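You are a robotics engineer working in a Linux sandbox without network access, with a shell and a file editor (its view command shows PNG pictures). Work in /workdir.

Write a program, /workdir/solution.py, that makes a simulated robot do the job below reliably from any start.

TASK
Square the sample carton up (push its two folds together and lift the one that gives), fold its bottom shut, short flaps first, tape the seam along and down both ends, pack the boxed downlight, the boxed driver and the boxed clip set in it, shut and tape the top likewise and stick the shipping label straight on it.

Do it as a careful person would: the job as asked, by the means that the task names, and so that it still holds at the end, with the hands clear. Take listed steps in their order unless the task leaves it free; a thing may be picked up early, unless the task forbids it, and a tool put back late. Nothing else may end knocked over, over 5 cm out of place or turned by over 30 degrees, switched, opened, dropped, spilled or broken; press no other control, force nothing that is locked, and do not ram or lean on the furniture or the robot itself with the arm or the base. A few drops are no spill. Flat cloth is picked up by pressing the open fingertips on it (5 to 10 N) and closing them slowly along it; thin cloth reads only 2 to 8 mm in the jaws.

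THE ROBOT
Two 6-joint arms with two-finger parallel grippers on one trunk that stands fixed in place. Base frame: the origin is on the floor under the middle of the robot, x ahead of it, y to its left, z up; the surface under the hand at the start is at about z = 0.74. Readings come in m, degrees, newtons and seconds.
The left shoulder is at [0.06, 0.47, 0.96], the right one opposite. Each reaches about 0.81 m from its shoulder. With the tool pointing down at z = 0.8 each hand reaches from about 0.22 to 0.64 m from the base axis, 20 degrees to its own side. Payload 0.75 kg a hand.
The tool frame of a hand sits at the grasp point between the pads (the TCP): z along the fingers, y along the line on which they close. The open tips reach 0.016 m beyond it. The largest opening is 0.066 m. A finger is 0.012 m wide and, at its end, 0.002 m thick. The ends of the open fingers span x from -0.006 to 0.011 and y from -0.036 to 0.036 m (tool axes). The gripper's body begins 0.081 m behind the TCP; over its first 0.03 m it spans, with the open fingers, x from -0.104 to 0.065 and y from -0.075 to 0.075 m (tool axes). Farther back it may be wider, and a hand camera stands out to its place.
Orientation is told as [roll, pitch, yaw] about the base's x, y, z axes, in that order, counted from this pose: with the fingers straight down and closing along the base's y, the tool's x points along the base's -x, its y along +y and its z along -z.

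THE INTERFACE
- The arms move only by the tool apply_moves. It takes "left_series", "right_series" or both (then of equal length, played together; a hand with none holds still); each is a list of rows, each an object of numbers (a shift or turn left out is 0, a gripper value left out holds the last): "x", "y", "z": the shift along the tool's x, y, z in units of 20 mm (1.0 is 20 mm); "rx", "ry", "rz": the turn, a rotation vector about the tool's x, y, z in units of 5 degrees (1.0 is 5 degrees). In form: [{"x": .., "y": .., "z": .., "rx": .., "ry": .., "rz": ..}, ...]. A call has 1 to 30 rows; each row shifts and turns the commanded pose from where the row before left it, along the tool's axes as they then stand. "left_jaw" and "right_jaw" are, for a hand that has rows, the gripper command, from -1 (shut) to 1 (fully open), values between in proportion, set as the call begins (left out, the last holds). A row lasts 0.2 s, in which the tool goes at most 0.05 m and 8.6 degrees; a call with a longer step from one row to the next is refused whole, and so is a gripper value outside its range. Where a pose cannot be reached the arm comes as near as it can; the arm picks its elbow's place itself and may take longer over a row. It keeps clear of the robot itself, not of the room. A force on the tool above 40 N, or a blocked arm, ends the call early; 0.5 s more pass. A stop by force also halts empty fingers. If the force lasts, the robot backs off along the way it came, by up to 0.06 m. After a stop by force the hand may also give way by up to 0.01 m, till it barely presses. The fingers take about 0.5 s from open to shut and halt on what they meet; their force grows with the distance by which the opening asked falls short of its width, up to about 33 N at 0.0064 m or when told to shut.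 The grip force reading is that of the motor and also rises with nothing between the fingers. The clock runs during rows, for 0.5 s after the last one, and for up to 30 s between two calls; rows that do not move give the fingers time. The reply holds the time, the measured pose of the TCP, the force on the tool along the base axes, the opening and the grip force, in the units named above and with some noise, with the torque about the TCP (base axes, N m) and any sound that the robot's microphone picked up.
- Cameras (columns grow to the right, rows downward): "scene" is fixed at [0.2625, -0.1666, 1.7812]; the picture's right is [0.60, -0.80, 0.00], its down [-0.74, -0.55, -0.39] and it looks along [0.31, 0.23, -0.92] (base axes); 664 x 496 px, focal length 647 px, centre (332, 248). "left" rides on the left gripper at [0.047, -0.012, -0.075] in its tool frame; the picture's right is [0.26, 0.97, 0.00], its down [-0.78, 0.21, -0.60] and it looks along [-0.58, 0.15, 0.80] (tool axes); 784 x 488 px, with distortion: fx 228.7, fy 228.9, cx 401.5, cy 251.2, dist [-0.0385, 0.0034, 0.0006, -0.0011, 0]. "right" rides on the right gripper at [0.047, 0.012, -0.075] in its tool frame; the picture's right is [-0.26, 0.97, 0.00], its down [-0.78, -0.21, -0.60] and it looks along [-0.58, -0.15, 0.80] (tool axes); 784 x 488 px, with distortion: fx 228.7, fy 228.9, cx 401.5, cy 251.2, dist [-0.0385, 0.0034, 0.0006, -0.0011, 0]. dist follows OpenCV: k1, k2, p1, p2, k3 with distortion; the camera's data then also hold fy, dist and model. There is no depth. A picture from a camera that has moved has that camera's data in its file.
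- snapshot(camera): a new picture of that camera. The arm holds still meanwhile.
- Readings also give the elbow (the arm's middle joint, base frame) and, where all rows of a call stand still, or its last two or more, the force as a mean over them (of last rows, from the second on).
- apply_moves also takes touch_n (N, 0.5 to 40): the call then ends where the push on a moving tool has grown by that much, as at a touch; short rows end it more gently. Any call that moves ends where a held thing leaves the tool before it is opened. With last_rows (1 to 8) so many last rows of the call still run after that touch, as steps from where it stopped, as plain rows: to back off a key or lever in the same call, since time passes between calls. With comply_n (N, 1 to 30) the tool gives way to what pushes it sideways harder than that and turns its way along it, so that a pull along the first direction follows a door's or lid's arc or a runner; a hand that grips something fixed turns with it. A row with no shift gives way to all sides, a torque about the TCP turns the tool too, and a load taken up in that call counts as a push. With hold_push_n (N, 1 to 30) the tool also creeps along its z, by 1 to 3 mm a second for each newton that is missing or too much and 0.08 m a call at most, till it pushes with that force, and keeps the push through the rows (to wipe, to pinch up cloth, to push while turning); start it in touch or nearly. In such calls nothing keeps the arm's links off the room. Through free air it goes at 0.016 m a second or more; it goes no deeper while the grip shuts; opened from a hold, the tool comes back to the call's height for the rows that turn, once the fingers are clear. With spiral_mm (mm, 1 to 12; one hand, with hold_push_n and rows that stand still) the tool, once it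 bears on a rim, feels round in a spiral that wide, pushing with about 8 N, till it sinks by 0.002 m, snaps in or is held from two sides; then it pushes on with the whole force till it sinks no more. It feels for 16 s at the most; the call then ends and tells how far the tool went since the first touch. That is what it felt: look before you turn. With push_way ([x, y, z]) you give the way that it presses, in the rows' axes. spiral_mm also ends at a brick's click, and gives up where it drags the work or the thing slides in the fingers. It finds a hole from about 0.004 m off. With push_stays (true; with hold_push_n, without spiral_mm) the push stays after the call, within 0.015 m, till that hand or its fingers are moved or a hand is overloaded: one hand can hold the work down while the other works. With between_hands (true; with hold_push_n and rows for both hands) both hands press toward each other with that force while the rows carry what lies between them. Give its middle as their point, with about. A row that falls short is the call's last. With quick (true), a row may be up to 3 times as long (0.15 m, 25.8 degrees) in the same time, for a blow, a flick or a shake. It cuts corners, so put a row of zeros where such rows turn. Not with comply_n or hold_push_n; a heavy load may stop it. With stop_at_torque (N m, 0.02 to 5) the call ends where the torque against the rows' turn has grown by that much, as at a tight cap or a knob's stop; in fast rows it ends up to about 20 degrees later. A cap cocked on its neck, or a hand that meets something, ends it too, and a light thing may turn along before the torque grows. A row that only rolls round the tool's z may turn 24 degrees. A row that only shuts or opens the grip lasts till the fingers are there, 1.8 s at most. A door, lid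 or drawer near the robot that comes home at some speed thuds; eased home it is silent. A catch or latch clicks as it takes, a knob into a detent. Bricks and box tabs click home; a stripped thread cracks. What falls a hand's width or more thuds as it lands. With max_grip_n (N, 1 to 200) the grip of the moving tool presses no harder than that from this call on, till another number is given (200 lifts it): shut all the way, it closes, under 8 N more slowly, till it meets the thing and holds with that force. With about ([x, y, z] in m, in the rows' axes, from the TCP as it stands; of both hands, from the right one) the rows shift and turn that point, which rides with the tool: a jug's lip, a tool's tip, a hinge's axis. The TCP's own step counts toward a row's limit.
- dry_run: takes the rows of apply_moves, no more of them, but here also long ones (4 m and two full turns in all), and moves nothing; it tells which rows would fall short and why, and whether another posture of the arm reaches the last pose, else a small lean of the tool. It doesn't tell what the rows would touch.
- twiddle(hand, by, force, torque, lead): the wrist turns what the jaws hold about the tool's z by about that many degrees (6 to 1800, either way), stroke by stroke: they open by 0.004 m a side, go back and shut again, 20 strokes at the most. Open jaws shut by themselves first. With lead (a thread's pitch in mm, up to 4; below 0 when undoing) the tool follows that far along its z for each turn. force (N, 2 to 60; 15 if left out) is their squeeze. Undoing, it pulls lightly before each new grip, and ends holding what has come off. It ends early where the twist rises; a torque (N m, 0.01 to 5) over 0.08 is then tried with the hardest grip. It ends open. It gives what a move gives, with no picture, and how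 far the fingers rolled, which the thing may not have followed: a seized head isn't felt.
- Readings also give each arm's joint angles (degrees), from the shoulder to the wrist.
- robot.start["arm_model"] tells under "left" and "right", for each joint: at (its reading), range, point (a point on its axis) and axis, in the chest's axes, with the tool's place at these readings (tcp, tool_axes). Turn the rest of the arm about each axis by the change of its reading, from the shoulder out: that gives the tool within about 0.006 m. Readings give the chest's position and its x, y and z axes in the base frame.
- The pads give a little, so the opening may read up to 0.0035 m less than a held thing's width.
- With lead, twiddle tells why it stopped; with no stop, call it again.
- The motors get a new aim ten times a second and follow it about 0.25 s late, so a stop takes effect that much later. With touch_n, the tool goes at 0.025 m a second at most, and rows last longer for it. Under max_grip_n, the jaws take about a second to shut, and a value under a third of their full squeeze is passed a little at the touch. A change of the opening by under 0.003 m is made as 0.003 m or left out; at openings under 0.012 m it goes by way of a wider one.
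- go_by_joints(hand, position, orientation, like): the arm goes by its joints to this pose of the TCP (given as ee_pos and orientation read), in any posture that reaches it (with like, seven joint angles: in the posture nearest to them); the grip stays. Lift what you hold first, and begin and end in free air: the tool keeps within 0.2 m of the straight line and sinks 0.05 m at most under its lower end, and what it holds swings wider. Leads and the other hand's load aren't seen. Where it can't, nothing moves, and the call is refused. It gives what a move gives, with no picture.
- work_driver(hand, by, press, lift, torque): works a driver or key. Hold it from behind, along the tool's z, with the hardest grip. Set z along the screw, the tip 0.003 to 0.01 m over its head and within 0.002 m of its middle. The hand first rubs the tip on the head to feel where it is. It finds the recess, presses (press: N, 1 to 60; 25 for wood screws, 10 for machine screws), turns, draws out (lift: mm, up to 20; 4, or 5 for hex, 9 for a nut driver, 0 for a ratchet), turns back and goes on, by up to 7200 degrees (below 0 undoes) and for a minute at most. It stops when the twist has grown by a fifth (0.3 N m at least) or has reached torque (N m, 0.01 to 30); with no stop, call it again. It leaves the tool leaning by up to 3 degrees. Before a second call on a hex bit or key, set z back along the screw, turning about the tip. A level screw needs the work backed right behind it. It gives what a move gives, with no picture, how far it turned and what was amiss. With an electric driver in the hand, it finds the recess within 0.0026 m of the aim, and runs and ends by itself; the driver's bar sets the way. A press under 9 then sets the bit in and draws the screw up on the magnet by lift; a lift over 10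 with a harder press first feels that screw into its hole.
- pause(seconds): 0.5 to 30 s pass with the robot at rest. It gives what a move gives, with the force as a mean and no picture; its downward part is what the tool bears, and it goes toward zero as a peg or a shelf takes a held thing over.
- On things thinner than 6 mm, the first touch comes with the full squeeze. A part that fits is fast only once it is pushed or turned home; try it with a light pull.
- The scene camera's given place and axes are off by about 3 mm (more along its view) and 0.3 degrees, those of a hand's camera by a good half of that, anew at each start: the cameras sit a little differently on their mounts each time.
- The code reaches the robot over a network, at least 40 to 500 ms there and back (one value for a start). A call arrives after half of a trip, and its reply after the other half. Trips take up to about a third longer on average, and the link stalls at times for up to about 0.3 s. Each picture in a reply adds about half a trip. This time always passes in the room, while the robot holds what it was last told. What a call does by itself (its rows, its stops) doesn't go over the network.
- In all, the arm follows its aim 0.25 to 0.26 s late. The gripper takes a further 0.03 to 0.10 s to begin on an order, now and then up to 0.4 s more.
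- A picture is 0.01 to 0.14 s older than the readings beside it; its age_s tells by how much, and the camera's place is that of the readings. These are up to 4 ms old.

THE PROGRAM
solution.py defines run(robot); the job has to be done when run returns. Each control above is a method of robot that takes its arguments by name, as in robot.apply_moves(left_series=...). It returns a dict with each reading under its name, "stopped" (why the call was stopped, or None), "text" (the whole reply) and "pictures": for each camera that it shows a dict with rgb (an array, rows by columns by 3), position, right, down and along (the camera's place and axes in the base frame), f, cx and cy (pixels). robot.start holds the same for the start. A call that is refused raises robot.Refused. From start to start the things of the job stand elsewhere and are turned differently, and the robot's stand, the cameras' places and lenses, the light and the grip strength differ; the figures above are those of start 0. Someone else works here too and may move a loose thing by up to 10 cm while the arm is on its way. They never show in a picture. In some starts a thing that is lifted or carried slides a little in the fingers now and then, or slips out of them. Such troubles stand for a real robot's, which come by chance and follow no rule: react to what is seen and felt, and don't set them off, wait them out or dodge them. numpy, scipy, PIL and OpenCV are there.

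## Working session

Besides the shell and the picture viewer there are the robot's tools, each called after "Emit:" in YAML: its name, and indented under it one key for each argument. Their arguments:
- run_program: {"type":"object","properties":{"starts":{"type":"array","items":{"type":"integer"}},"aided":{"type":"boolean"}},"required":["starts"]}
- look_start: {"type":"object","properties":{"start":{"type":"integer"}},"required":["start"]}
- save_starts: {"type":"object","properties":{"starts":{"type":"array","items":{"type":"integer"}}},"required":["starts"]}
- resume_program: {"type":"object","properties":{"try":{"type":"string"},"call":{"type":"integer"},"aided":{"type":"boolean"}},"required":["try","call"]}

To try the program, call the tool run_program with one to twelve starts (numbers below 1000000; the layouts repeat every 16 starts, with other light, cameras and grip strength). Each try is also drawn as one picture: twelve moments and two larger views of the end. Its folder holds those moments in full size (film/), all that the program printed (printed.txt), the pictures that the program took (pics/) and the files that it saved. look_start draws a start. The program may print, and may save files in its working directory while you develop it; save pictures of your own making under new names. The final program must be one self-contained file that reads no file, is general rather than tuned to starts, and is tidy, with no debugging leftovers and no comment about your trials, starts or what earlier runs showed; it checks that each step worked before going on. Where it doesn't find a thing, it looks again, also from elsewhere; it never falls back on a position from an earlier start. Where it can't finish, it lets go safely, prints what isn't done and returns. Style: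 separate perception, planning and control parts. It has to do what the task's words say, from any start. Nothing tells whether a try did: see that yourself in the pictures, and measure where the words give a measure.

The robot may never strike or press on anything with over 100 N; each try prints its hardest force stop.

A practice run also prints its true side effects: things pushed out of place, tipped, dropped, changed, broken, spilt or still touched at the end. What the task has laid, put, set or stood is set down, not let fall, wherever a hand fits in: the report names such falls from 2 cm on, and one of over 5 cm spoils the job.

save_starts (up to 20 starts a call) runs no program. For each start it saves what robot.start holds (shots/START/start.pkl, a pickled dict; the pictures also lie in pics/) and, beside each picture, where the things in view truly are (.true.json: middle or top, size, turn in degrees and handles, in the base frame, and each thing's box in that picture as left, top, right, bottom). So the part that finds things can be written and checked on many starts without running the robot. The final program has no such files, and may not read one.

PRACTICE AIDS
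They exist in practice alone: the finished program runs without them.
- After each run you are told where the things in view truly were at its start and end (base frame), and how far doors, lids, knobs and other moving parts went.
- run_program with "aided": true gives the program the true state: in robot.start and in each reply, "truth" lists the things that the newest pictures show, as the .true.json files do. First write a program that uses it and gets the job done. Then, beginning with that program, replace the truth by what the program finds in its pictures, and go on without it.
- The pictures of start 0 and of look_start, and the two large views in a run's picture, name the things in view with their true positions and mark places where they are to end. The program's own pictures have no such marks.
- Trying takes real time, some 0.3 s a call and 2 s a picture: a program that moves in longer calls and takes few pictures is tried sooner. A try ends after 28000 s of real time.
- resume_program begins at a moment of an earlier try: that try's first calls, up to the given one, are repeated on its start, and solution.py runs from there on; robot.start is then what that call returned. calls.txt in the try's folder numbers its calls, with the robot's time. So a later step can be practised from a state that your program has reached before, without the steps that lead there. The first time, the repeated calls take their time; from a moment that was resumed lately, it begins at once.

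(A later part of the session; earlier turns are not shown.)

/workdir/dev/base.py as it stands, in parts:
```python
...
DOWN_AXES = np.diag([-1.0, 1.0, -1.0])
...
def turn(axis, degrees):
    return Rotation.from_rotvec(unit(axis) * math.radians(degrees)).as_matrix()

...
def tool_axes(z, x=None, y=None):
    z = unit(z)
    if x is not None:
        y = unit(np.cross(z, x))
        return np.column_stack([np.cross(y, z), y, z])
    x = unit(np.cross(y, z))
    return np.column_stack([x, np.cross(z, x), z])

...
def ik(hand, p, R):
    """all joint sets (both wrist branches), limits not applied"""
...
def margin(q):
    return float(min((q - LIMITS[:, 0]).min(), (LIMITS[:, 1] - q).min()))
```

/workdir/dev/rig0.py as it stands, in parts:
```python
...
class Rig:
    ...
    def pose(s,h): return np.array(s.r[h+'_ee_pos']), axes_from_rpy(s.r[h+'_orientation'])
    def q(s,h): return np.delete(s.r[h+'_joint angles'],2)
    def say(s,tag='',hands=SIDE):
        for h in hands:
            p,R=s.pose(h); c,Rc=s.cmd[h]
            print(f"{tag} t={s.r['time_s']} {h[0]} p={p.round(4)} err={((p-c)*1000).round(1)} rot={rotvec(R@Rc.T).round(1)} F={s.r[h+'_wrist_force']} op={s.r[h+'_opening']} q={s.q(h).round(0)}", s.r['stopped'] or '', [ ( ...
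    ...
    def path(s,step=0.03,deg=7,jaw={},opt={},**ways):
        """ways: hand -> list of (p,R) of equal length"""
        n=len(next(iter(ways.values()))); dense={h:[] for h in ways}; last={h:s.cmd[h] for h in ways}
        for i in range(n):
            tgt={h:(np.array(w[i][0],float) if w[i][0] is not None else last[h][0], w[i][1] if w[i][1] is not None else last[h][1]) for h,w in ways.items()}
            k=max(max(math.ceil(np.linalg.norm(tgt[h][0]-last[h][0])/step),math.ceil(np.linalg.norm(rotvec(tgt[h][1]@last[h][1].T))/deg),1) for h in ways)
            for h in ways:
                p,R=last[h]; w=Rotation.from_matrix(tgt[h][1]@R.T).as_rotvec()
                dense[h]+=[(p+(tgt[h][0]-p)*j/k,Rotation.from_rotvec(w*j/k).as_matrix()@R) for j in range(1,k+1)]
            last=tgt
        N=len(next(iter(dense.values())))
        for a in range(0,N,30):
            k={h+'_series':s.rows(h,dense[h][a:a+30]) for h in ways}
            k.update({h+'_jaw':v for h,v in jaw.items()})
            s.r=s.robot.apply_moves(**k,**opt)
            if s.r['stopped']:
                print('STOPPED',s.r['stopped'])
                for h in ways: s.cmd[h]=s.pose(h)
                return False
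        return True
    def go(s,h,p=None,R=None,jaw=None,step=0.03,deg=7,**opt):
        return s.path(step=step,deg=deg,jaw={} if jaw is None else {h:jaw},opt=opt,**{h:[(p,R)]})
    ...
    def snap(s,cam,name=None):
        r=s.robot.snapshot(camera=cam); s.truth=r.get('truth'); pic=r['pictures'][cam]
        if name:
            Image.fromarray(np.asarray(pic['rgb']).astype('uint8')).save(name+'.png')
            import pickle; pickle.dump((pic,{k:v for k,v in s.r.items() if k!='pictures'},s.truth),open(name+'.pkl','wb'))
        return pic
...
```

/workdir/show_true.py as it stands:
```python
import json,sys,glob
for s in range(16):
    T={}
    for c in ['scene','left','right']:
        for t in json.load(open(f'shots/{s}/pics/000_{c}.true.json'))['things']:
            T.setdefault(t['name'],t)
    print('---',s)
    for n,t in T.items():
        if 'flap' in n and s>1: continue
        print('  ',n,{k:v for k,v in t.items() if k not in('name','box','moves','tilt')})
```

Emit:
run_program:
  starts: [0]
  aided: true

```text
start 0: the program ran to its end; ended at 77 s after 42 calls; force stops 0; side effects: none; picture: runs/003_start0/film.png
truly, at the start (base frame, m): boxed downlight middle [0.659, 0.42, 0.761], turned 134.0 degrees; sample carton inside top [0.43, 0.081, 0.828], turned -90.0 degrees; boxed driver middle [0.39, 0.306, 0.756], turned -177.0 degrees; boxed clip set middle [0.688, 0.228, 0.755], turned -43.0 degrees; shipping label middle [0.71, -0.204, 0.815], turned -90.0 degrees; sample carton back bottom flap middle [0.381, -0.089, 0.752], turned to 0.0 degrees (shut 90.0, open 0.0); sample carton back wall middle [0.475, -0.089, 0.752], turned to 178.0 degrees (shut 90.0, open 0.0); sample carton front bottom flap middle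 [0.381, 0.081, 0.742], turned to 0.0 degrees (shut 90.0, open 0.0); sample carton left bottom flap middle [0.385, 0.116, 0.749], turned to 0.0 degrees (shut 90.0, open 0.0); sample carton left wall middle [0.475, 0.116, 0.749], turned to 2.0 degrees (shut 90.0, open 0.0); sample carton back top flap middle [0.569, -0.089, 0.752], turned to 0.0 degrees (shut 90.0, open 0.0); sample carton front top flap middle [0.569, 0.081, 0.742], turned to 0.0 degrees (shut 90.0, open 0.0); sample carton left top flap middle [0.565, 0.116, 0.749], turned to 0.0 degrees (shut 90.0, open 0.0); red tape gun middle [0.499, -0.357, 0.769], turned 5.0 degrees
truly, at the end (base frame, m): boxed downlight middle [0.659, 0.42, 0.761], turned 134.0 degrees; sample carton inside top [0.43, 0.081, 0.828], turned -90.0 degrees; boxed driver middle [0.39, 0.306, 0.756], turned -177.0 degrees; boxed clip set middle [0.688, 0.228, 0.755], turned -43.0 degrees; shipping label middle [0.71, -0.204, 0.815], turned -90.0 degrees; red tape gun middle [0.499, -0.357, 0.769], turned 5.0 degrees; sample carton left bottom flap middle [0.385, 0.116, 0.749], turned to 0.0 degrees (shut 90.0, open 0.0); sample carton right bottom flap middle [0.385, -0.124, 0.745], turned to -0.0 degrees (shut 90.0, open 0.0); sample carton left wall middle [0.475, 0.116, 0.749], turned to 2.0 degrees (shut 90.0, open 0.0); sample carton right wall middle [0.475, -0.124, 0.745], turned to 2.0 degrees (shut 90.0, open 0.0); sample carton back bottom flap middle [0.381, -0.089, 0.752], turned to 0.0 degrees (shut 90.0, open 0.0); sample carton left top flap middle [0.565, 0.116, 0.749], turned to 0.0 degrees (shut 90.0, open 0.0); sample carton back wall middle [0.475, -0.089, 0.752], turned to 178.0 degrees (shut 90.0, open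 0.0); sample carton front bottom flap middle [0.381, 0.081, 0.742], turned to 0.0 degrees (shut 90.0, open 0.0); sample carton back top flap middle [0.569, -0.089, 0.752], turned to 0.0 degrees (shut 90.0, open 0.0); sample carton front top flap middle [0.569, 0.081, 0.742], turned to 0.0 degrees (shut 90.0, open 0.0)
truly, parts that move: sample carton back bottom flap turns from 90 (shut) to 0 (open) degrees: 0 at the start, 0 to 0 on the way, 0 at the end; sample carton back wall turns from 90 (shut) to 0 (open) degrees: 178 at the start, 178 to 178 on the way, 178 at the end; sample carton front bottom flap turns from 90 (shut) to 0 (open) degrees: 0 at the start, 0 to 0 on the way, 0 at the end; sample carton left bottom flap turns from 90 (shut) to 0 (open) degrees: 0 at the start, 0 to 0 on the way, 0 at the end; sample carton left wall turns from 90 (shut) to 0 (open) degrees: 2 at the start, 2 to 2 on the way, 2 at the end; sample carton back top flap turns from 90 (shut) to 0 (open) degrees: 0 at the start, 0 to 0 on the way, 0 at the end; sample carton front top flap turns from 90 (shut) to 0 (open) degrees: 0 at the start, 0 to 0 on the way, 0 at the end; sample carton left top flap turns from 90 (shut) to 0 (open) degrees: 0 at the start, 0 to 0 on the way, 0 at the end
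42.  -2.]  
hold t=60.1 l p=[0.4241 0.4743 0.7973] err=[-25.9  24.3  47.3] rot=[-0.7 -0.5  0.4] F=[0.1, 0.9, 2.1] op=0.0 q=[ -1.  21. 117.   1.  42.  -2.]  
t t=61.4 l p=[0.4249 0.4744 0.7881] err=[-25.1  24.4  48.1] rot=[-0.7 -0.6  0.4] F=[0.1, 0.0, 1.8] op=0.0 q=[ -1.  22. 117.   1.  40.  -2.]  
hold t=62.7 l p=[0.4247 0.4743 0.7879] err=[-25.3  24.3  47.9] rot=[-0.7 -0.6  0.3] F=[0.4, 0.2, 2.3] op=0.0 q=[ -1.  22. 118.   1.  40.  -2.]  
t t=64.0 l p=[0.4246 0.4743 0.7783] err=[-25.4  24.3  48.3] rot=[-0.7 -0.6  0.4] F=[1.2, 0.8, 1.3] op=0.0 q=[ -1.  24. 118.   1.  38.  -2.]  
hold t=65.3 l p=[0.4244 0.4742 0.7781] err=[-25.6  24.2  48.1] rot=[-0.7 -0.6  0.3] F=[0.4, 0.1, 0.9] op=0.0 q=[ -1.  24. 118.   1.  38.  -2.]  
t t=66.6 l p=[0.4241 0.4742 0.7678] err=[-25.9  24.2  47.8] rot=[-0.7 -0.5  0.4] F=[-0.6, 1.1, 1.7] op=0.0 q=[ -1.  25. 118.   1.  37.  -2.]  
hold t=67.9 l p=[0.424  0.4741 0.7676] err=[-26.   24.1  47.6] rot=[-0.7 -0.4  0.3] F=[-0.4, -0.3, 2.2] op=0.0 q=[ -1.  25. 118.   1.  37.  -2.]  
t t=69.2 l p=[0.4172 0.4738 0.8371] err=[-32.8  23.8  37.1] rot=[-0.8  1.   0.2] F=[0.4, 0.7, -2.1] op=0.0 q=[ -1.  15. 116.   1.  50.  -2.]  
hold t=70.5 l p=[0.4171 0.4737 0.8376] err=[-32.9  23.7  37.6] rot=[-0.8  1.   0.2] F=[1.3, 0.1, -2.6] op=0.0 q=[ -1.  15. 116.   1.  50.  -2.]  
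touch t=74.4 l p=[0.4248 0.4738 0.7687] err=[-25.2  23.8  48.7] rot=[-0.6 -0.6  0.3] F=[0.3, -0.5, 1.6] op=0.0 q=[ -1.  25. 118.   1.  37.  -2.]  
time_s: 74.4
left_ee_pos: [0.4248, 0.4738, 0.7687]
left_orientation: [-0.6, -0.6, 0.3]
left_wrist_force: [0.3, -0.5, 1.6]
left_ft_torque: [0.0, 0.1, -0.03]
left_opening: 0.0
left_grip_force: 25.4
left_joint angles: [-1.0, 24.9, 0.0, 117.7, 1.1, 36.8, -1.6]
left_elbow: [0.2411, 0.4731, 1.207]
right_ee_pos: [0.3995, -0.3978, 0.9968]
right_orientation: [0.9, 0.5, 0.1]
right_wrist_force: [1.9, 0.5, -0.4]
right_ft_torque: [-0.01, -0.02, -0.03]
right_opening: 0.066
right_grip_force: 0.1
right_joint angles: [11.4, -0.8, 0.0, 103.2, 1.1, 78.0, 11.1]
right_elbow: [0.114, -0.4591, 1.2609]
left joints allow a turn about the tool's z of: [170.0, -170.0]
chest position: [-0.0001, 0.0, 0.9599]
chest axes: [[1.0, 0.0, 0.0], [0.0, 1.0, 0.0], [0.0, 0.0, 1.0]]
hold t=75.7 l p=[0.4243 0.4738 0.7682] err=[-25.7  23.8  48.2] rot=[-0.6 -0.6  0.3] F=[0.3, 0.0, 1.1] op=0.0 q=[ -1.  25. 118.   1.  37.  -2.]  
t t=77.0 l p=[0.4166 0.4733 0.8377] err=[-33.4  23.3  37.7] rot=[-0.8  1.   0.2] F=[-0.3, -0.1, -3.1] op=0.0 q=[ -1.  15. 116.   1.  50.  -2.]
```

```bash
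cd /workdir/runs/003_start0; head -24 printed.txt | cut -c1-220; python3 -c "
from PIL import Image
n=['leaf1','leaf2','gun0','gun1','gun2','gun3','feed1','feed2']
im=Image.new('RGB',(784*2,488*4))
for i,k in enumerate(n): im.paste(Image.open(k+'.png'),((i%2)*784,(i//2)*488))
im.save('/workdir/pics/m.png')"
```

```text
a t=3.7 l p=[0.3008 0.4983 1.0487] err=[ 0.8 -1.7 -1.3] rot=[-0.6  0.2  0.2] F=[3.5, -0.4, 1.1] op=0.066 q=[ -7. -22. 114.   1.  88.  -7.]  
a t=3.7 r p=[ 0.2996 -0.4991  1.0461] err=[-0.4  0.9 -3.9] rot=[ 1.1  0.3 -0.1] F=[3.4, 0.4, 1.6] op=0.066 q=[ -8. -22. 115.   1.  88.  -8.]  
a t=6.3 l p=[0.298  0.2029 1.05  ] err=[-2.   2.9  0. ] rot=[0.1 0.2 0.1] F=[-2.6, 3.7, -1.8] op=0.066 q=[48. -0. 92.  0. 88. 48.]  
a t=6.3 r p=[ 0.2981 -0.204   1.0503] err=[-1.9 -4.   0.3] rot=[ 0.4  0.1 -0. ] F=[-2.2, -3.1, -2.1] op=0.066 q=[48. -1. 93.  0. 88. 48.]  
a t=9.0 l p=[0.2993 0.4993 1.0494] err=[-0.7 -0.7 -0.6] rot=[-0.7 -0.1  0.2] F=[0.4, -0.1, 0.1] op=0.066 q=[ -8. -22. 114.   1.  88.  -8.]  
a t=9.0 r p=[ 0.2989 -0.4986  1.0485] err=[-1.1  1.4 -1.5] rot=[ 1.2 -0.  -0.2] F=[0.2, 0.9, -0.4] op=0.066 q=[ -8. -22. 115.   1.  88.  -8.]  
leaf t=12.7 l p=[0.6187 0.2217 0.999 ] err=[-1.3  1.7 -1. ] rot=[-0.1  0.9  0.1] F=[-7.9, 3.6, -1.9] op=0.066 q=[ 28.  40.  44. -11.  74.  28.]  
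leaf t=14.5 l p=[0.6525 0.1894 0.9433] err=[-27.5  29.4  43.3] rot=[-0.3  0.8  0.5] F=[-2.9, 2.5, -0.2] op=0.066 q=[ 29.  62.  14. -11.  83.  28.]  
gun t=22.0 r p=[ 0.5974 -0.3607  0.9483] err=[-2.6 -0.7 -1.7] rot=[ 1.   0.7 -0. ] F=[-8.6, -1.2, -2.0] op=0.066 q=[11. 44. 44.  1. 93. 11.]  
gun t=24.2 r p=[ 0.6177 -0.354   0.8289] err=[-2.3  6.  -1.1] rot=[0.9 0.6 0. ] F=[-9.6, -1.2, -0.1] op=0.066 q=[11. 60. 36.  2. 90. 11.]  
gun t=29.6 r p=[ 0.5972 -0.2795  0.7858] err=[-2.8  0.5  0.8] rot=[0.6 0.6 0. ] F=[-7.7, -3.7, 1.1] op=0.066 q=[ 19.  57.  50.   1.  73. 109.]  
gun t=38.9 r p=[ 0.6199 -0.4175  0.7875] err=[-0.1  2.5  2.5] rot=[ 1.  -0.  -0.3] F=[0.0, 0.1, 1.8] op=0.066 q=[  5.  54.  55.   1.  71. -85.]  
feed t=46.0 r p=[ 0.6284 -0.2108  0.8018] err=[-1.6 -0.8  1.8] rot=[ 0.5  0.9 -0.4] F=[-3.7, -2.3, 2.0] op=0.066 q=[ 30.  47.  76. -42.  28.  63.]  
feed t=47.8 r p=[ 0.6569 -0.2071  0.8767] err=[-3.1  2.9 -3.3] rot=[ 0.2  0.8 -0.4] F=[-7.8, -3.5, 0.3] op=0.066 q=[26. 62. 24. -9. 76. 28.]  
t t=53.8 l p=[0.4179 0.4746 0.8442] err=[-32.1  24.6  44.2] rot=[-0.8  0.2  0.4] F=[-2.8, -0.2, 0.3] op=0.0 q=[ -1.  14. 116.   1.  50.  -2.]  
t t=56.2 l p=[0.4248 0.4746 0.8083] err=[-25.2  24.6  48.3] rot=[-0.7 -0.7  0.4] F=[-0.2, 0.1, 1.1] op=0.0 q=[ -1.  19. 117.   1.  43.  -2.]  
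hold t=57.5 l p=[0.4246 0.4745 0.8081] err=[-25.4  24.5  48.1] rot=[-0.7 -0.6  0.4] F=[0.0, 0.8, 2.3] op=0.0 q=[ -1.  19. 117.   1.  43.  -2.]  
t t=58.8 l p=[0.4239 0.4744 0.7975] err=[-26.1  24.4  47.5] rot=[-0.7 -0.5  0.4] F=[0.3, 0.4, 1.3] op=0.0 q=[ -1.  21. 117.   1.  42.  -2.]  
hold t=60.1 l p=[0.4241 0.4743 0.7973] err=[-25.9  24.3  47.3] rot=[-0.7 -0.5  0.4] F=[0.1, 0.9, 2.1] op=0.0 q=[ -1.  21. 117.   1.  42.  -2.]  
t t=61.4 l p=[0.4249 0.4744 0.7881] err=[-25.1  24.4  48.1] rot=[-0.7 -0.6  0.4] F=[0.1, 0.0, 1.8] op=0.0 q=[ -1.  22. 117.   1.  40.  -2.]  
hold t=62.7 l p=[0.4247 0.4743 0.7879] err=[-25.3  24.3  47.9] rot=[-0.7 -0.6  0.3] F=[0.4, 0.2, 2.3] op=0.0 q=[ -1.  22. 118.   1.  40.  -2.]  
t t=64.0 l p=[0.4246 0.4743 0.7783] err=[-25.4  24.3  48.3] rot=[-0.7 -0.6  0.4] F=[1.2, 0.8, 1.3] op=0.0 q=[ -1.  24. 118.   1.  38.  -2.]  
hold t=65.3 l p=[0.4244 0.4742 0.7781] err=[-25.6  24.2  48.1] rot=[-0.7 -0.6  0.3] F=[0.4, 0.1, 0.9] op=0.0 q=[ -1.  24. 118.   1.  38.  -2.]  
t t=66.6 l p=[0.4241 0.4742 0.7678] err=[-25.9  24.2  47.8] rot=[-0.7 -0.5  0.4] F=[-0.6, 1.1, 1.7] op=0.0 q=[ -1.  25. 118.   1.  37.  -2.]  
```

View /workdir/pics/m.png

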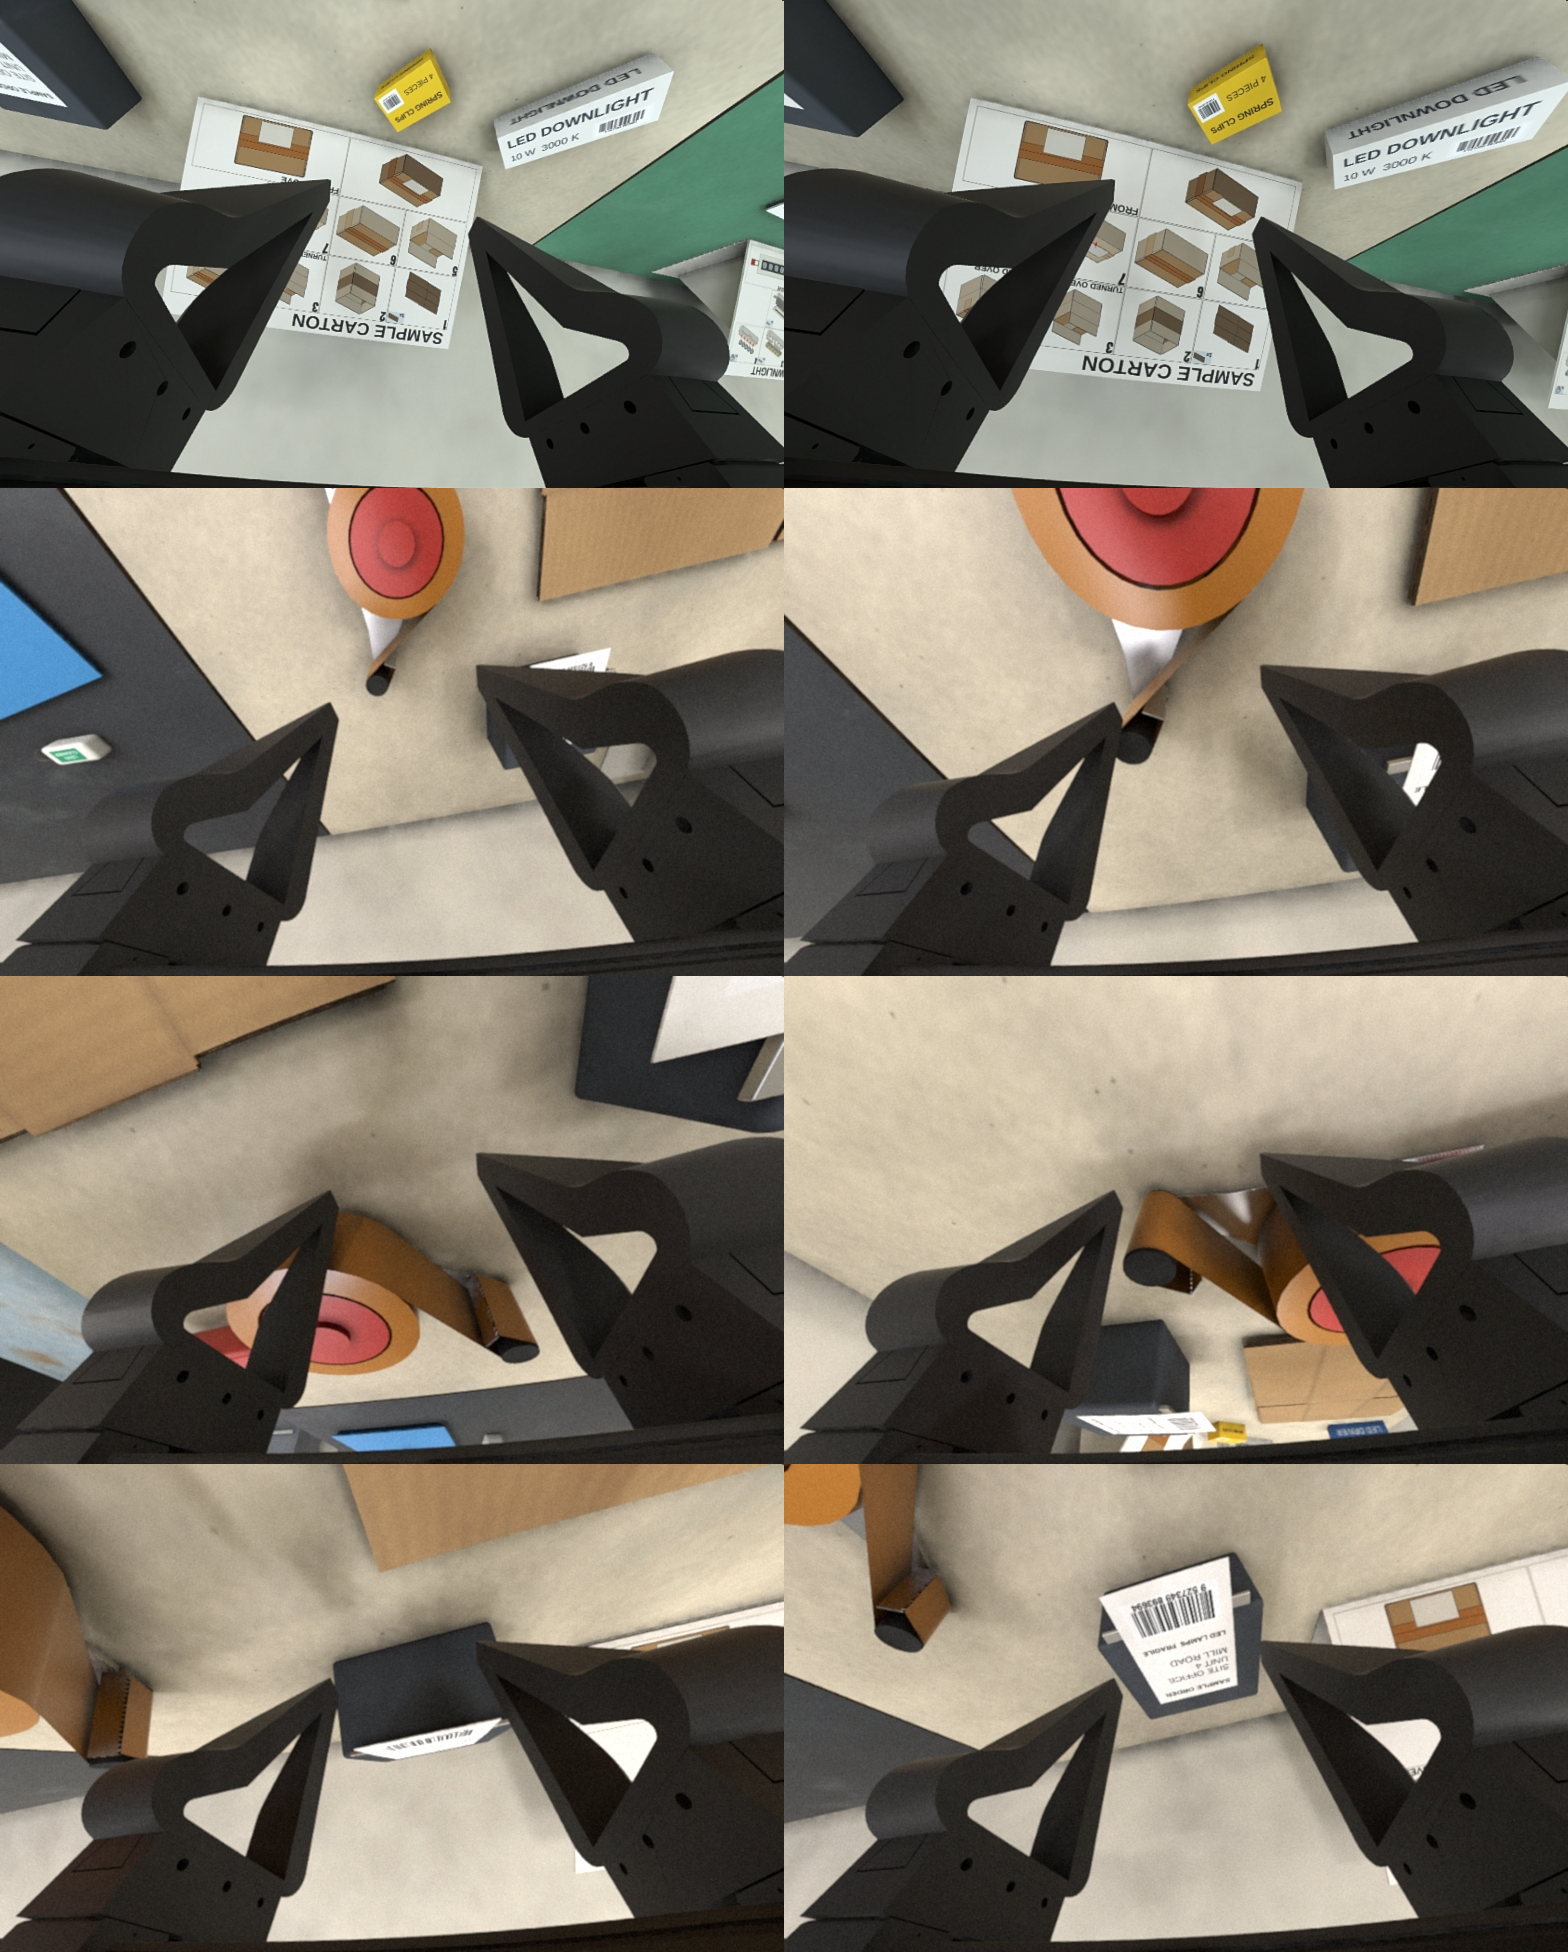

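```bash
cd /workdir/runs/003_start0; python3 -c "
from PIL import Image
im=Image.new('RGB',(1500,1000))
def c(n,b,pos,sz): im.paste(Image.open(n).crop(b).resize(sz,Image.BICUBIC),pos)
c('gun1.png',(290,110,470,290),(0,0),(500,500))
c('gun2.png',(400,260,550,410),(500,0),(500,500))
c('gun3.png',(330,190,500,360),(1000,0),(500,500))
c('feed1.png',(50,180,190,320),(0,500),(500,500))
c('feed2.png',(50,60,190,200),(500,500),(500,500))
im.paste(Image.open('leaf2.png').crop((170,90,370,200)).rotate(180).resize((500,275),Image.BICUBIC),(1000,500))
im.paste(Image.open('/workdir/shots/9/pics/000_scene.png').crop((180,60,330,170)).resize((300,220),Image.BICUBIC),(1000,780))
im.save('/workdir/pics/m.png')"
```

```text
(no output)
```

View /workdir/pics/m.png

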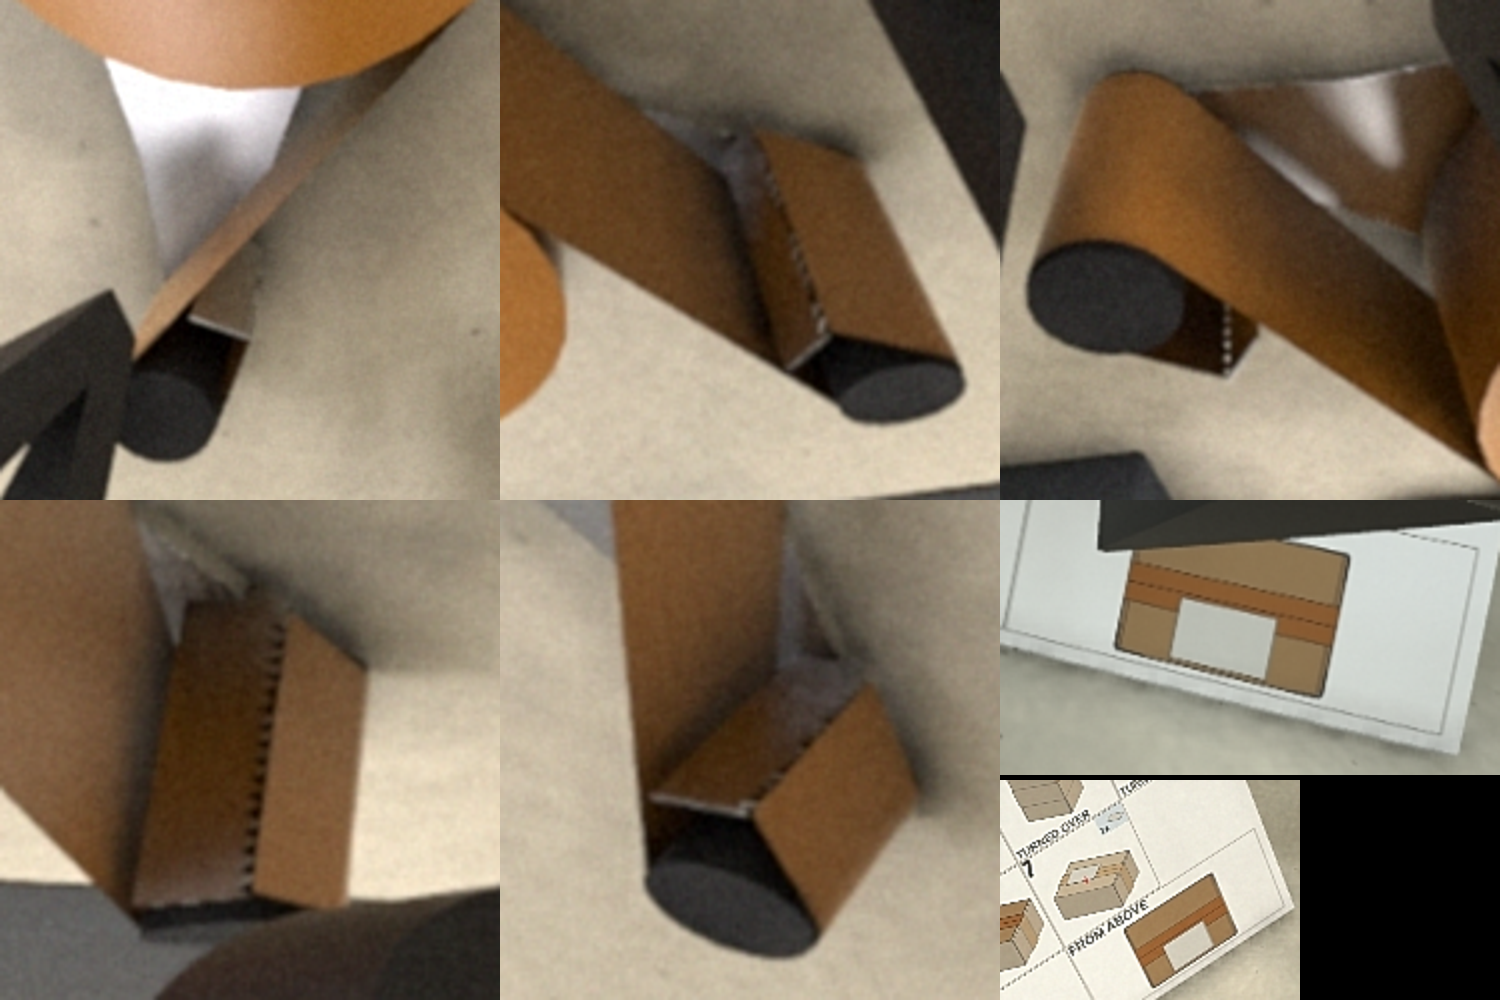

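```bash
cd /workdir
cat >> dev/rig0.py <<'E'
    def check(s,h,p,R):
        sols=[q for q in ik(h,np.array(p,float),R) if margin(q)>1]
        if not sols: print('UNREACHABLE',h,np.round(p,3),[q.round(0) for q in ik(h,np.array(p,float),R)])
        return bool(sols)
    def T(s,name=None,cam='scene',keys=None):
        s.snap(cam,name)
        out=[]
        for t in s.truth or []:
            n=t['name']
            if 'carton' in n and 'now' in t: out.append(''.join(w[0] for w in n.split()[2:] if w!='flap')+'=%.0f'%t['now'])
            elif n=='sample carton' or 'inside' in n: out.append(f"{n[7:]}{t.get('centre',t.get('top'))} yaw {t.get('yaw')} tilt {t.get('tilt')}")
            elif keys and any(k in n for k in keys): out.append(f"{n}{t.get('centre')} yaw {t.get('yaw')} tilt {t.get('tilt')}")
        print('  T',name or '',' '.join(sorted(out)))
    def thing(s,name):
        for t in s.truth:
            if t['name']==name: return t
E
python3 - <<'E'
s=open('/workdir/dev/rig0.py').read()
s=s.replace("            last=tgt\n","            last=tgt\n            for h in ways: s.check(h,*tgt[h])\n")
open('/workdir/dev/rig0.py','w').write(s)
E
cat > dev/mont.py <<'E'
import sys,glob,os
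from PIL import Image,ImageDraw
# usage: mont.py run cols scale [crop=x0,y0,x1,y1] names...
run=sorted(glob.glob('/workdir/runs/%s*'%('' if sys.argv[1]=='last' else sys.argv[1])))[-1]
cols=int(sys.argv[2]); sc=float(sys.argv[3]); crop=None; ims=[]
for a in sys.argv[4:]:
    if a.startswith('crop='): crop=None if a=='crop=' else tuple(map(int,a[5:].split(','))); continue
    for f in sorted(glob.glob(f'{run}/{a}.png'),key=os.path.getmtime):
        if f.endswith('film.png') and a!='film': continue
        im=Image.open(f).convert('RGB')
        if crop: im=im.crop(crop)
        im=im.resize((int(im.width*sc),int(im.height*sc)),Image.BICUBIC); ImageDraw.Draw(im).text((3,3),os.path.basename(f)[:-4],fill=(255,255,0)); ims.append(im)
w=max(i.width for i in ims); h=max(i.height for i in ims)
o=Image.new('RGB',(w*min(cols,len(ims)),h*((len(ims)+cols-1)//cols)))
for i,im in enumerate(ims): o.paste(im,((i%cols)*w,(i//cols)*h))
o.save('/workdir/pics/m.png'); print(run,o.size)
E
cat > solution.py <<'E'
import sys; sys.path.insert(0,'/workdir/dev')
from rig0 import *
def run(robot):
    g=Rig(robot); D=DOWN_AXES
    x0=0.375; yl=0.101; yh=-0.139; yr=-0.309
    RL=tool_axes([0,-1,-1.2],x=[0,-1,1]); RR=turn(X,30)@D
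    tipL=np.array([-0.006,0,0.016]); tipR=np.array([0,-0.034,0.016])
    L=lambda p:(np.array(p)-RL@tipL,RL); R=lambda p,RR=RR:(np.array(p)-RR@tipR,RR)
    g.path(left=[L([x0,yl+0.025,0.9]),L([x0,yl+0.025,0.77])],right=[R([x0,yr-0.015,0.9]),R([x0,yr-0.015,0.77])]); g.say('a')
    g.go('left',*L([x0,yl+0.025,0.72]),touch_n=3); g.say('touch',['left']); zl=(g.pose('left')[0]+g.pose('left')[1]@tipL)[2]
    g.go('right',*R([x0,yr-0.015,0.72]),touch_n=3); g.say('touch',['right']); zr=(g.pose('right')[0]+g.pose('right')[1]@tipR)[2]
    print(zl,zr); g.T('s0')
    g.path(step=0.005,left=[L([x0,yl+0.008,zl+0.001])],right=[R([x0,yr+0.002,zr+0.001])]); g.say('b'); g.T('s1')
    g.path(step=0.005,left=[L([x0,yl+0.006,zl+0.001])],right=[R([x0,yr+0.012,zr+0.001])]); g.say('b'); g.T('s2')
    for a in (10,25,45,70,90):
        p=[x0,yh-0.155*math.cos(math.radians(a)),0.742+0.155*math.sin(math.radians(a))]
        g.go('right',*R(p,turn(X,30+a/3)@D),step=0.01); g.say('arc%d'%a); g.T('s%d'%a)
    g.go('right',g.cmd['right'][0]+[0,-0.06,0],step=0.01); g.T('rel')
    robot.pause(seconds=10); g.T('rel2')
E
```

```text
(no output)
```

Emit:
run_program:
  starts: [9]
  aided: true

```text
start 9: the program ran to its end; ended at 34 s after 22 calls; force stops 0; side effects: none; picture: runs/004_start9/film.png
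truly, at the start (base frame, m): sample carton middle [0.375, -0.019, 0.742], turned -90.0 degrees; boxed downlight middle [0.545, 0.195, 0.761], turned -158.0 degrees; sample carton inside top [0.33, -0.019, 0.828], turned -90.0 degrees; boxed driver middle [0.396, 0.333, 0.756], turned -171.0 degrees; boxed clip set middle [0.391, 0.218, 0.755], turned 64.0 degrees; shipping label middle [0.61, -0.304, 0.815], turned -90.0 degrees; sample carton back wall middle [0.375, -0.189, 0.752], turned to 178.0 degrees (shut 90.0, open 0.0); sample carton back bottom flap middle [0.281, -0.189, 0.752], turned to 0.0 degrees (shut 90.0, open 0.0); sample carton front bottom flap middle [0.281, -0.019, 0.742], turned to 0.0 degrees (shut 90.0, open 0.0); sample carton left wall middle [0.375, 0.016, 0.749], turned to 2.0 degrees (shut 90.0, open 0.0); sample carton left bottom flap middle [0.285, 0.016, 0.749], turned to 0.0 degrees (shut 90.0, open 0.0); sample carton back top flap middle [0.469, -0.189, 0.752], turned to 0.0 degrees (shut 90.0, open 0.0); sample carton front top flap middle [0.469, -0.019, 0.742], turned to 0.0 degrees (shut 90.0, open 0.0); sample carton left top flap middle [0.465, 0.016, 0.749], turned to 0.0 degrees (shut 90.0, open 0.0); leaflet middle [0.764, 0.056, 0.873], turned -90.0 degrees; label feeder middle [0.636, -0.304, 0.777], turned -90.0 degrees
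truly, at the end (base frame, m): sample carton middle [0.375, -0.007, 0.742], turned -91.0 degrees; boxed downlight middle [0.545, 0.195, 0.761], turned -158.0 degrees; sample carton inside top [0.33, -0.006, 0.828], turned -91.0 degrees; boxed driver middle [0.396, 0.333, 0.756], turned -171.0 degrees; boxed clip set middle [0.391, 0.218, 0.755], turned 64.0 degrees; shipping label middle [0.61, -0.304, 0.815], turned -90.0 degrees; sample carton left wall middle [0.375, 0.029, 0.749], turned to 2.0 degrees (shut 90.0, open 0.0); sample carton left top flap middle [0.465, 0.028, 0.749], turned to 0.0 degrees (shut 90.0, open 0.0); sample carton left bottom flap middle [0.286, 0.03, 0.749], turned to 0.0 degrees (shut 90.0, open 0.0); sample carton front top flap middle [0.469, -0.008, 0.742], turned to 0.0 degrees (shut 90.0, open 0.0); sample carton front bottom flap middle [0.281, -0.005, 0.742], turned to 0.0 degrees (shut 90.0, open 0.0); sample carton back wall middle [0.373, -0.176, 0.752], turned to 178.0 degrees (shut 90.0, open 0.0); sample carton back bottom flap middle [0.279, -0.175, 0.752], turned to 0.0 degrees (shut 90.0, open 0.0); sample carton back top flap middle [0.467, -0.177, 0.752], turned to 0.0 degrees (shut 90.0, open 0.0); red tape gun middle [0.399, -0.457, 0.769], turned 5.0 degrees; label feeder middle [0.636, -0.304, 0.777], turned -90.0 degrees
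truly, parts that move: sample carton back wall turns from 90 (shut) to 0 (open) degrees: 178 at the start, 178 to 178 on the way, 178 at the end; sample carton back bottom flap turns from 90 (shut) to 0 (open) degrees: 0 at the start, 0 to 0 on the way, 0 at the end; sample carton front bottom flap turns from 90 (shut) to 0 (open) degrees: 0 at the start, 0 to 0 on the way, 0 at the end; sample carton left wall turns from 90 (shut) to 0 (open) degrees: 2 at the start, 2 to 2 on the way, 2 at the end; sample carton left bottom flap turns from 90 (shut) to 0 (open) degrees: 0 at the start, 0 to 0 on the way, 0 at the end; sample carton back top flap turns from 90 (shut) to 0 (open) degrees: 0 at the start, 0 to 0 on the way, 0 at the end; sample carton front top flap turns from 90 (shut) to 0 (open) degrees: 0 at the start, 0 to 0 on the way, 0 at the end; sample carton left top flap turns from 90 (shut) to 0 (open) degrees: 0 at the start, 0 to 0 on the way, 0 at the end
1154 0.7678] err=[1.6 2.8 3. ] rot=[-0.1 -0.1  0.3] F=[-3.6, 2.5, 1.4] op=0.066 q=[ 36.  35. 111.  78.  32.  58.]  
arc10 t=13.1 r p=[ 0.3709 -0.2726  0.7945] err=[-4.1 -0.6 -6.5] rot=[-1.1  0.6  0.5] F=[0.0, 0.1, -2.9] op=0.066 q=[ 16.  22. 126.  57.  38. -32.]  
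  T s10 bb=0 bt=0 bw=178 carton inside[0.33, -0.006, 0.828] yaw -91.0 tilt None carton[0.375, -0.007, 0.742] yaw -91.0 tilt 0 fb=0 ft=0 lb=0 lt=0 lw=2
arc25 t=14.9 l p=[0.3767 0.1151 0.7678] err=[1.7 2.5 3. ] rot=[-0.1 -0.2  0.3] F=[-3.7, 2.6, 1.0] op=0.066 q=[ 36.  35. 111.  78.  32.  58.]  
arc25 t=14.9 r p=[ 0.3698 -0.2623  0.8357] err=[-5.2  0.4 -5.4] rot=[-1.   0.8  0.6] F=[-0.2, -0.2, -3.7] op=0.066 q=[ 16.  16. 126.  58.  44. -30.]  
  T s25 bb=0 bt=0 bw=178 carton inside[0.33, -0.006, 0.828] yaw -91.0 tilt None carton[0.375, -0.007, 0.742] yaw -91.0 tilt 0 fb=0 ft=0 lb=0 lt=0 lw=2
arc45 t=17.0 l p=[0.377  0.1148 0.7678] err=[2.  2.2 3. ] rot=[-0.1 -0.2  0.2] F=[-2.0, 2.1, 2.0] op=0.066 q=[ 36.  35. 111.  78.  32.  58.]  
arc45 t=17.0 r p=[ 0.3707 -0.2383  0.8793] err=[-4.3 -2.4 -7.7] rot=[-1.2  0.9  0. ] F=[0.2, -0.5, -2.8] op=0.066 q=[ 17.  12. 125.  62.  49. -28.]  
  T s45 bb=0 bt=0 bw=178 carton inside[0.33, -0.006, 0.828] yaw -91.0 tilt None carton[0.375, -0.007, 0.742] yaw -91.0 tilt 0 fb=0 ft=0 lb=0 lt=0 lw=2
arc70 t=19.3 l p=[0.3771 0.1146 0.7678] err=[2.1 2.  3. ] rot=[-0.1 -0.2  0.2] F=[-2.2, 2.2, 1.1] op=0.066 q=[ 36.  35. 111.  78.  32.  58.]  
arc70 t=19.3 r p=[ 0.3727 -0.1887  0.9143] err=[ -2.3  -4.2 -10.2] rot=[-1.6  0.7  0.1] F=[-1.0, -0.8, -2.4] op=0.066 q=[ 22.  12. 121.  70.  51. -28.]  
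  T s70 bb=0 bt=0 bw=178 carton inside[0.33, -0.006, 0.828] yaw -91.0 tilt None carton[0.375, -0.007, 0.742] yaw -91.0 tilt 0 fb=0 ft=0 lb=0 lt=0 lw=2
arc90 t=21.2 l p=[0.3771 0.1144 0.7678] err=[2.1 1.8 3. ] rot=[-0.2 -0.2  0.2] F=[-2.3, 1.1, 1.5] op=0.066 q=[ 36.  35. 111.  78.  32.  58.]  
arc90 t=21.2 r p=[ 0.3731 -0.1369  0.9302] err=[-1.9 -1.  -4.2] rot=[-1.2  0.1 -0.1] F=[-2.6, -2.9, 0.9] op=0.066 q=[ 27.  14. 118.  81.  50. -32.]  
  T s90 bb=0 bt=0 bw=178 carton inside[0.33, -0.006, 0.828] yaw -91.0 tilt None carton[0.375, -0.007, 0.742] yaw -91.0 tilt 0 fb=0 ft=0 lb=0 lt=0 lw=2
  T rel bb=0 bt=0 bw=178 carton inside[0.33, -0.006, 0.828] yaw -91.0 tilt None carton[0.375, -0.007, 0.742] yaw -91.0 tilt 0 fb=0 ft=0 lb=0 lt=0 lw=2
  T rel2 bb=0 bt=0 bw=178 carton inside[0.33, -0.006, 0.828] yaw -91.0 tilt None carton[0.375, -0.007, 0.742] yaw -91.0 tilt 0 fb=0 ft=0 lb=0 lt=0 lw=2
```

```bash
cd /workdir; cat > dev/out.sh <<'E'
#!/bin/bash
d=$(ls -d /workdir/runs/${1:-}* | tail -1); echo $d; cut -c1-${2:-230} $d/printed.txt
E
chmod +x dev/out.sh; dev/out.sh | head -20; python3 dev/mont.py last 4 0.9 crop=200,50,664,400 's0' s2 s10 s25 s45 s90 rel rel2
```

```text
/workdir/runs/004_start9
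a t=4.4 l p=[0.38   0.1333 0.7903] err=[5.  1.7 4.2] rot=[-0.3 -0.7  0.2] F=[0.6, 0.3, 1.7] op=0.066 q=[ 33.  31. 114.  74.  34.  59.]  
a t=4.4 r p=[ 0.3776 -0.2991  0.8051] err=[2.6 3.5 4.2] rot=[ 0.9 -0.4  0.1] F=[1.9, 0.3, 2.1] op=0.066 q=[ 12.  19. 126.  52.  40. -31.]  
STOPPED stopped in row 2 (left hand): the force on the tool changed by as much as was asked; the commanded pose now lies on the row's line, as far along as the tool got
touch t=6.1 l p=[0.3753 0.1365 0.7639] err=[0. 0. 0.] rot=[0. 0. 0.] F=[0.5, 0.1, -2.9] op=0.066 q=[ 33.  35. 114.  78.  33.  55.] stopped in row 2 (left hand): the force on the tool changed by as much as was asked; the commanded 
STOPPED stopped in row 2 (right hand): the force on the tool changed by as much as was asked; the commanded pose now lies on the row's line, as far along as the tool got
touch t=8.4 r p=[ 0.378  -0.2989  0.7752] err=[0. 0. 0.] rot=[0. 0. 0.] F=[0.8, -0.2, 3.1] op=0.0656 q=[ 12.  24. 127.  58.  37. -38.] stopped in row 2 (right hand): the force on the tool changed by as much as was asked; the comma
0.747708882328701 0.7438296242535738
  T s0 bb=0 bt=0 bw=178 carton inside[0.33, -0.019, 0.828] yaw -90.0 tilt None carton[0.375, -0.019, 0.742] yaw -90.0 tilt 0 fb=0 ft=0 lb=0 lt=0 lw=2
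b t=10.2 l p=[0.3746 0.1172 0.7672] err=[-0.4  2.6  2.4] rot=[-0.1 -0.1  0.2] F=[-3.1, 2.8, 1.5] op=0.066 q=[ 36.  35. 112.  78.  32.  57.]  
b t=10.2 r p=[ 0.3718 -0.2871  0.7743] err=[-3.2 -1.5 -1.4] rot=[-0.6  0.2  0.3] F=[-2.4, -0.9, 0.3] op=0.066 q=[ 15.  24. 126.  56.  35. -33.]  
  T s1 bb=0 bt=0 bw=178 carton inside[0.33, -0.019, 0.828] yaw -90.0 tilt None carton[0.375, -0.019, 0.742] yaw -90.0 tilt 0 fb=0 ft=0 lb=0 lt=0 lw=2
b t=11.7 l p=[0.3765 0.1156 0.7677] err=[1.5 3.  2.9] rot=[-0.1 -0.1  0.4] F=[-3.6, 3.0, 2.0] op=0.066 q=[ 36.  35. 111.  78.  32.  58.]  
b t=11.7 r p=[ 0.3718 -0.2804  0.7752] err=[-3.2 -4.8 -0.5] rot=[-0.7  0.2  0.3] F=[-3.4, -2.0, -0.3] op=0.066 q=[ 16.  24. 126.  56.  35. -32.]  
  T s2 bb=0 bt=0 bw=178 carton inside[0.331, -0.015, 0.828] yaw -90.0 tilt None carton[0.375, -0.016, 0.742] yaw -90.0 tilt 0 fb=0 ft=0 lb=0 lt=0 lw=2
arc10 t=13.1 l p=[0.3766 0.1154 0.7678] err=[1.6 2.8 3. ] rot=[-0.1 -0.1  0.3] F=[-3.6, 2.5, 1.4] op=0.066 q=[ 36.  35. 111.  78.  32.  58.]  
arc10 t=13.1 r p=[ 0.3709 -0.2726  0.7945] err=[-4.1 -0.6 -6.5] rot=[-1.1  0.6  0.5] F=[0.0, 0.1, -2.9] op=0.066 q=[ 16.  22. 126.  57.  38. -32.]  
  T s10 bb=0 bt=0 bw=178 carton inside[0.33, -0.006, 0.828] yaw -91.0 tilt None carton[0.375, -0.007, 0.742] yaw -91.0 tilt 0 fb=0 ft=0 lb=0 lt=0 lw=2
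arc25 t=14.9 l p=[0.3767 0.1151 0.7678] err=[1.7 2.5 3. ] rot=[-0.1 -0.2  0.3] F=[-3.7, 2.6, 1.0] op=0.066 q=[ 36.  35. 111.  78.  32.  58.]  
arc25 t=14.9 r p=[ 0.3698 -0.2623  0.8357] err=[-5.2  0.4 -5.4] rot=[-1.   0.8  0.6] F=[-0.2, -0.2, -3.7] op=0.066 q=[ 16.  16. 126.  58.  44. -30.]  
/workdir/runs/004_start9 (1668, 630)
```

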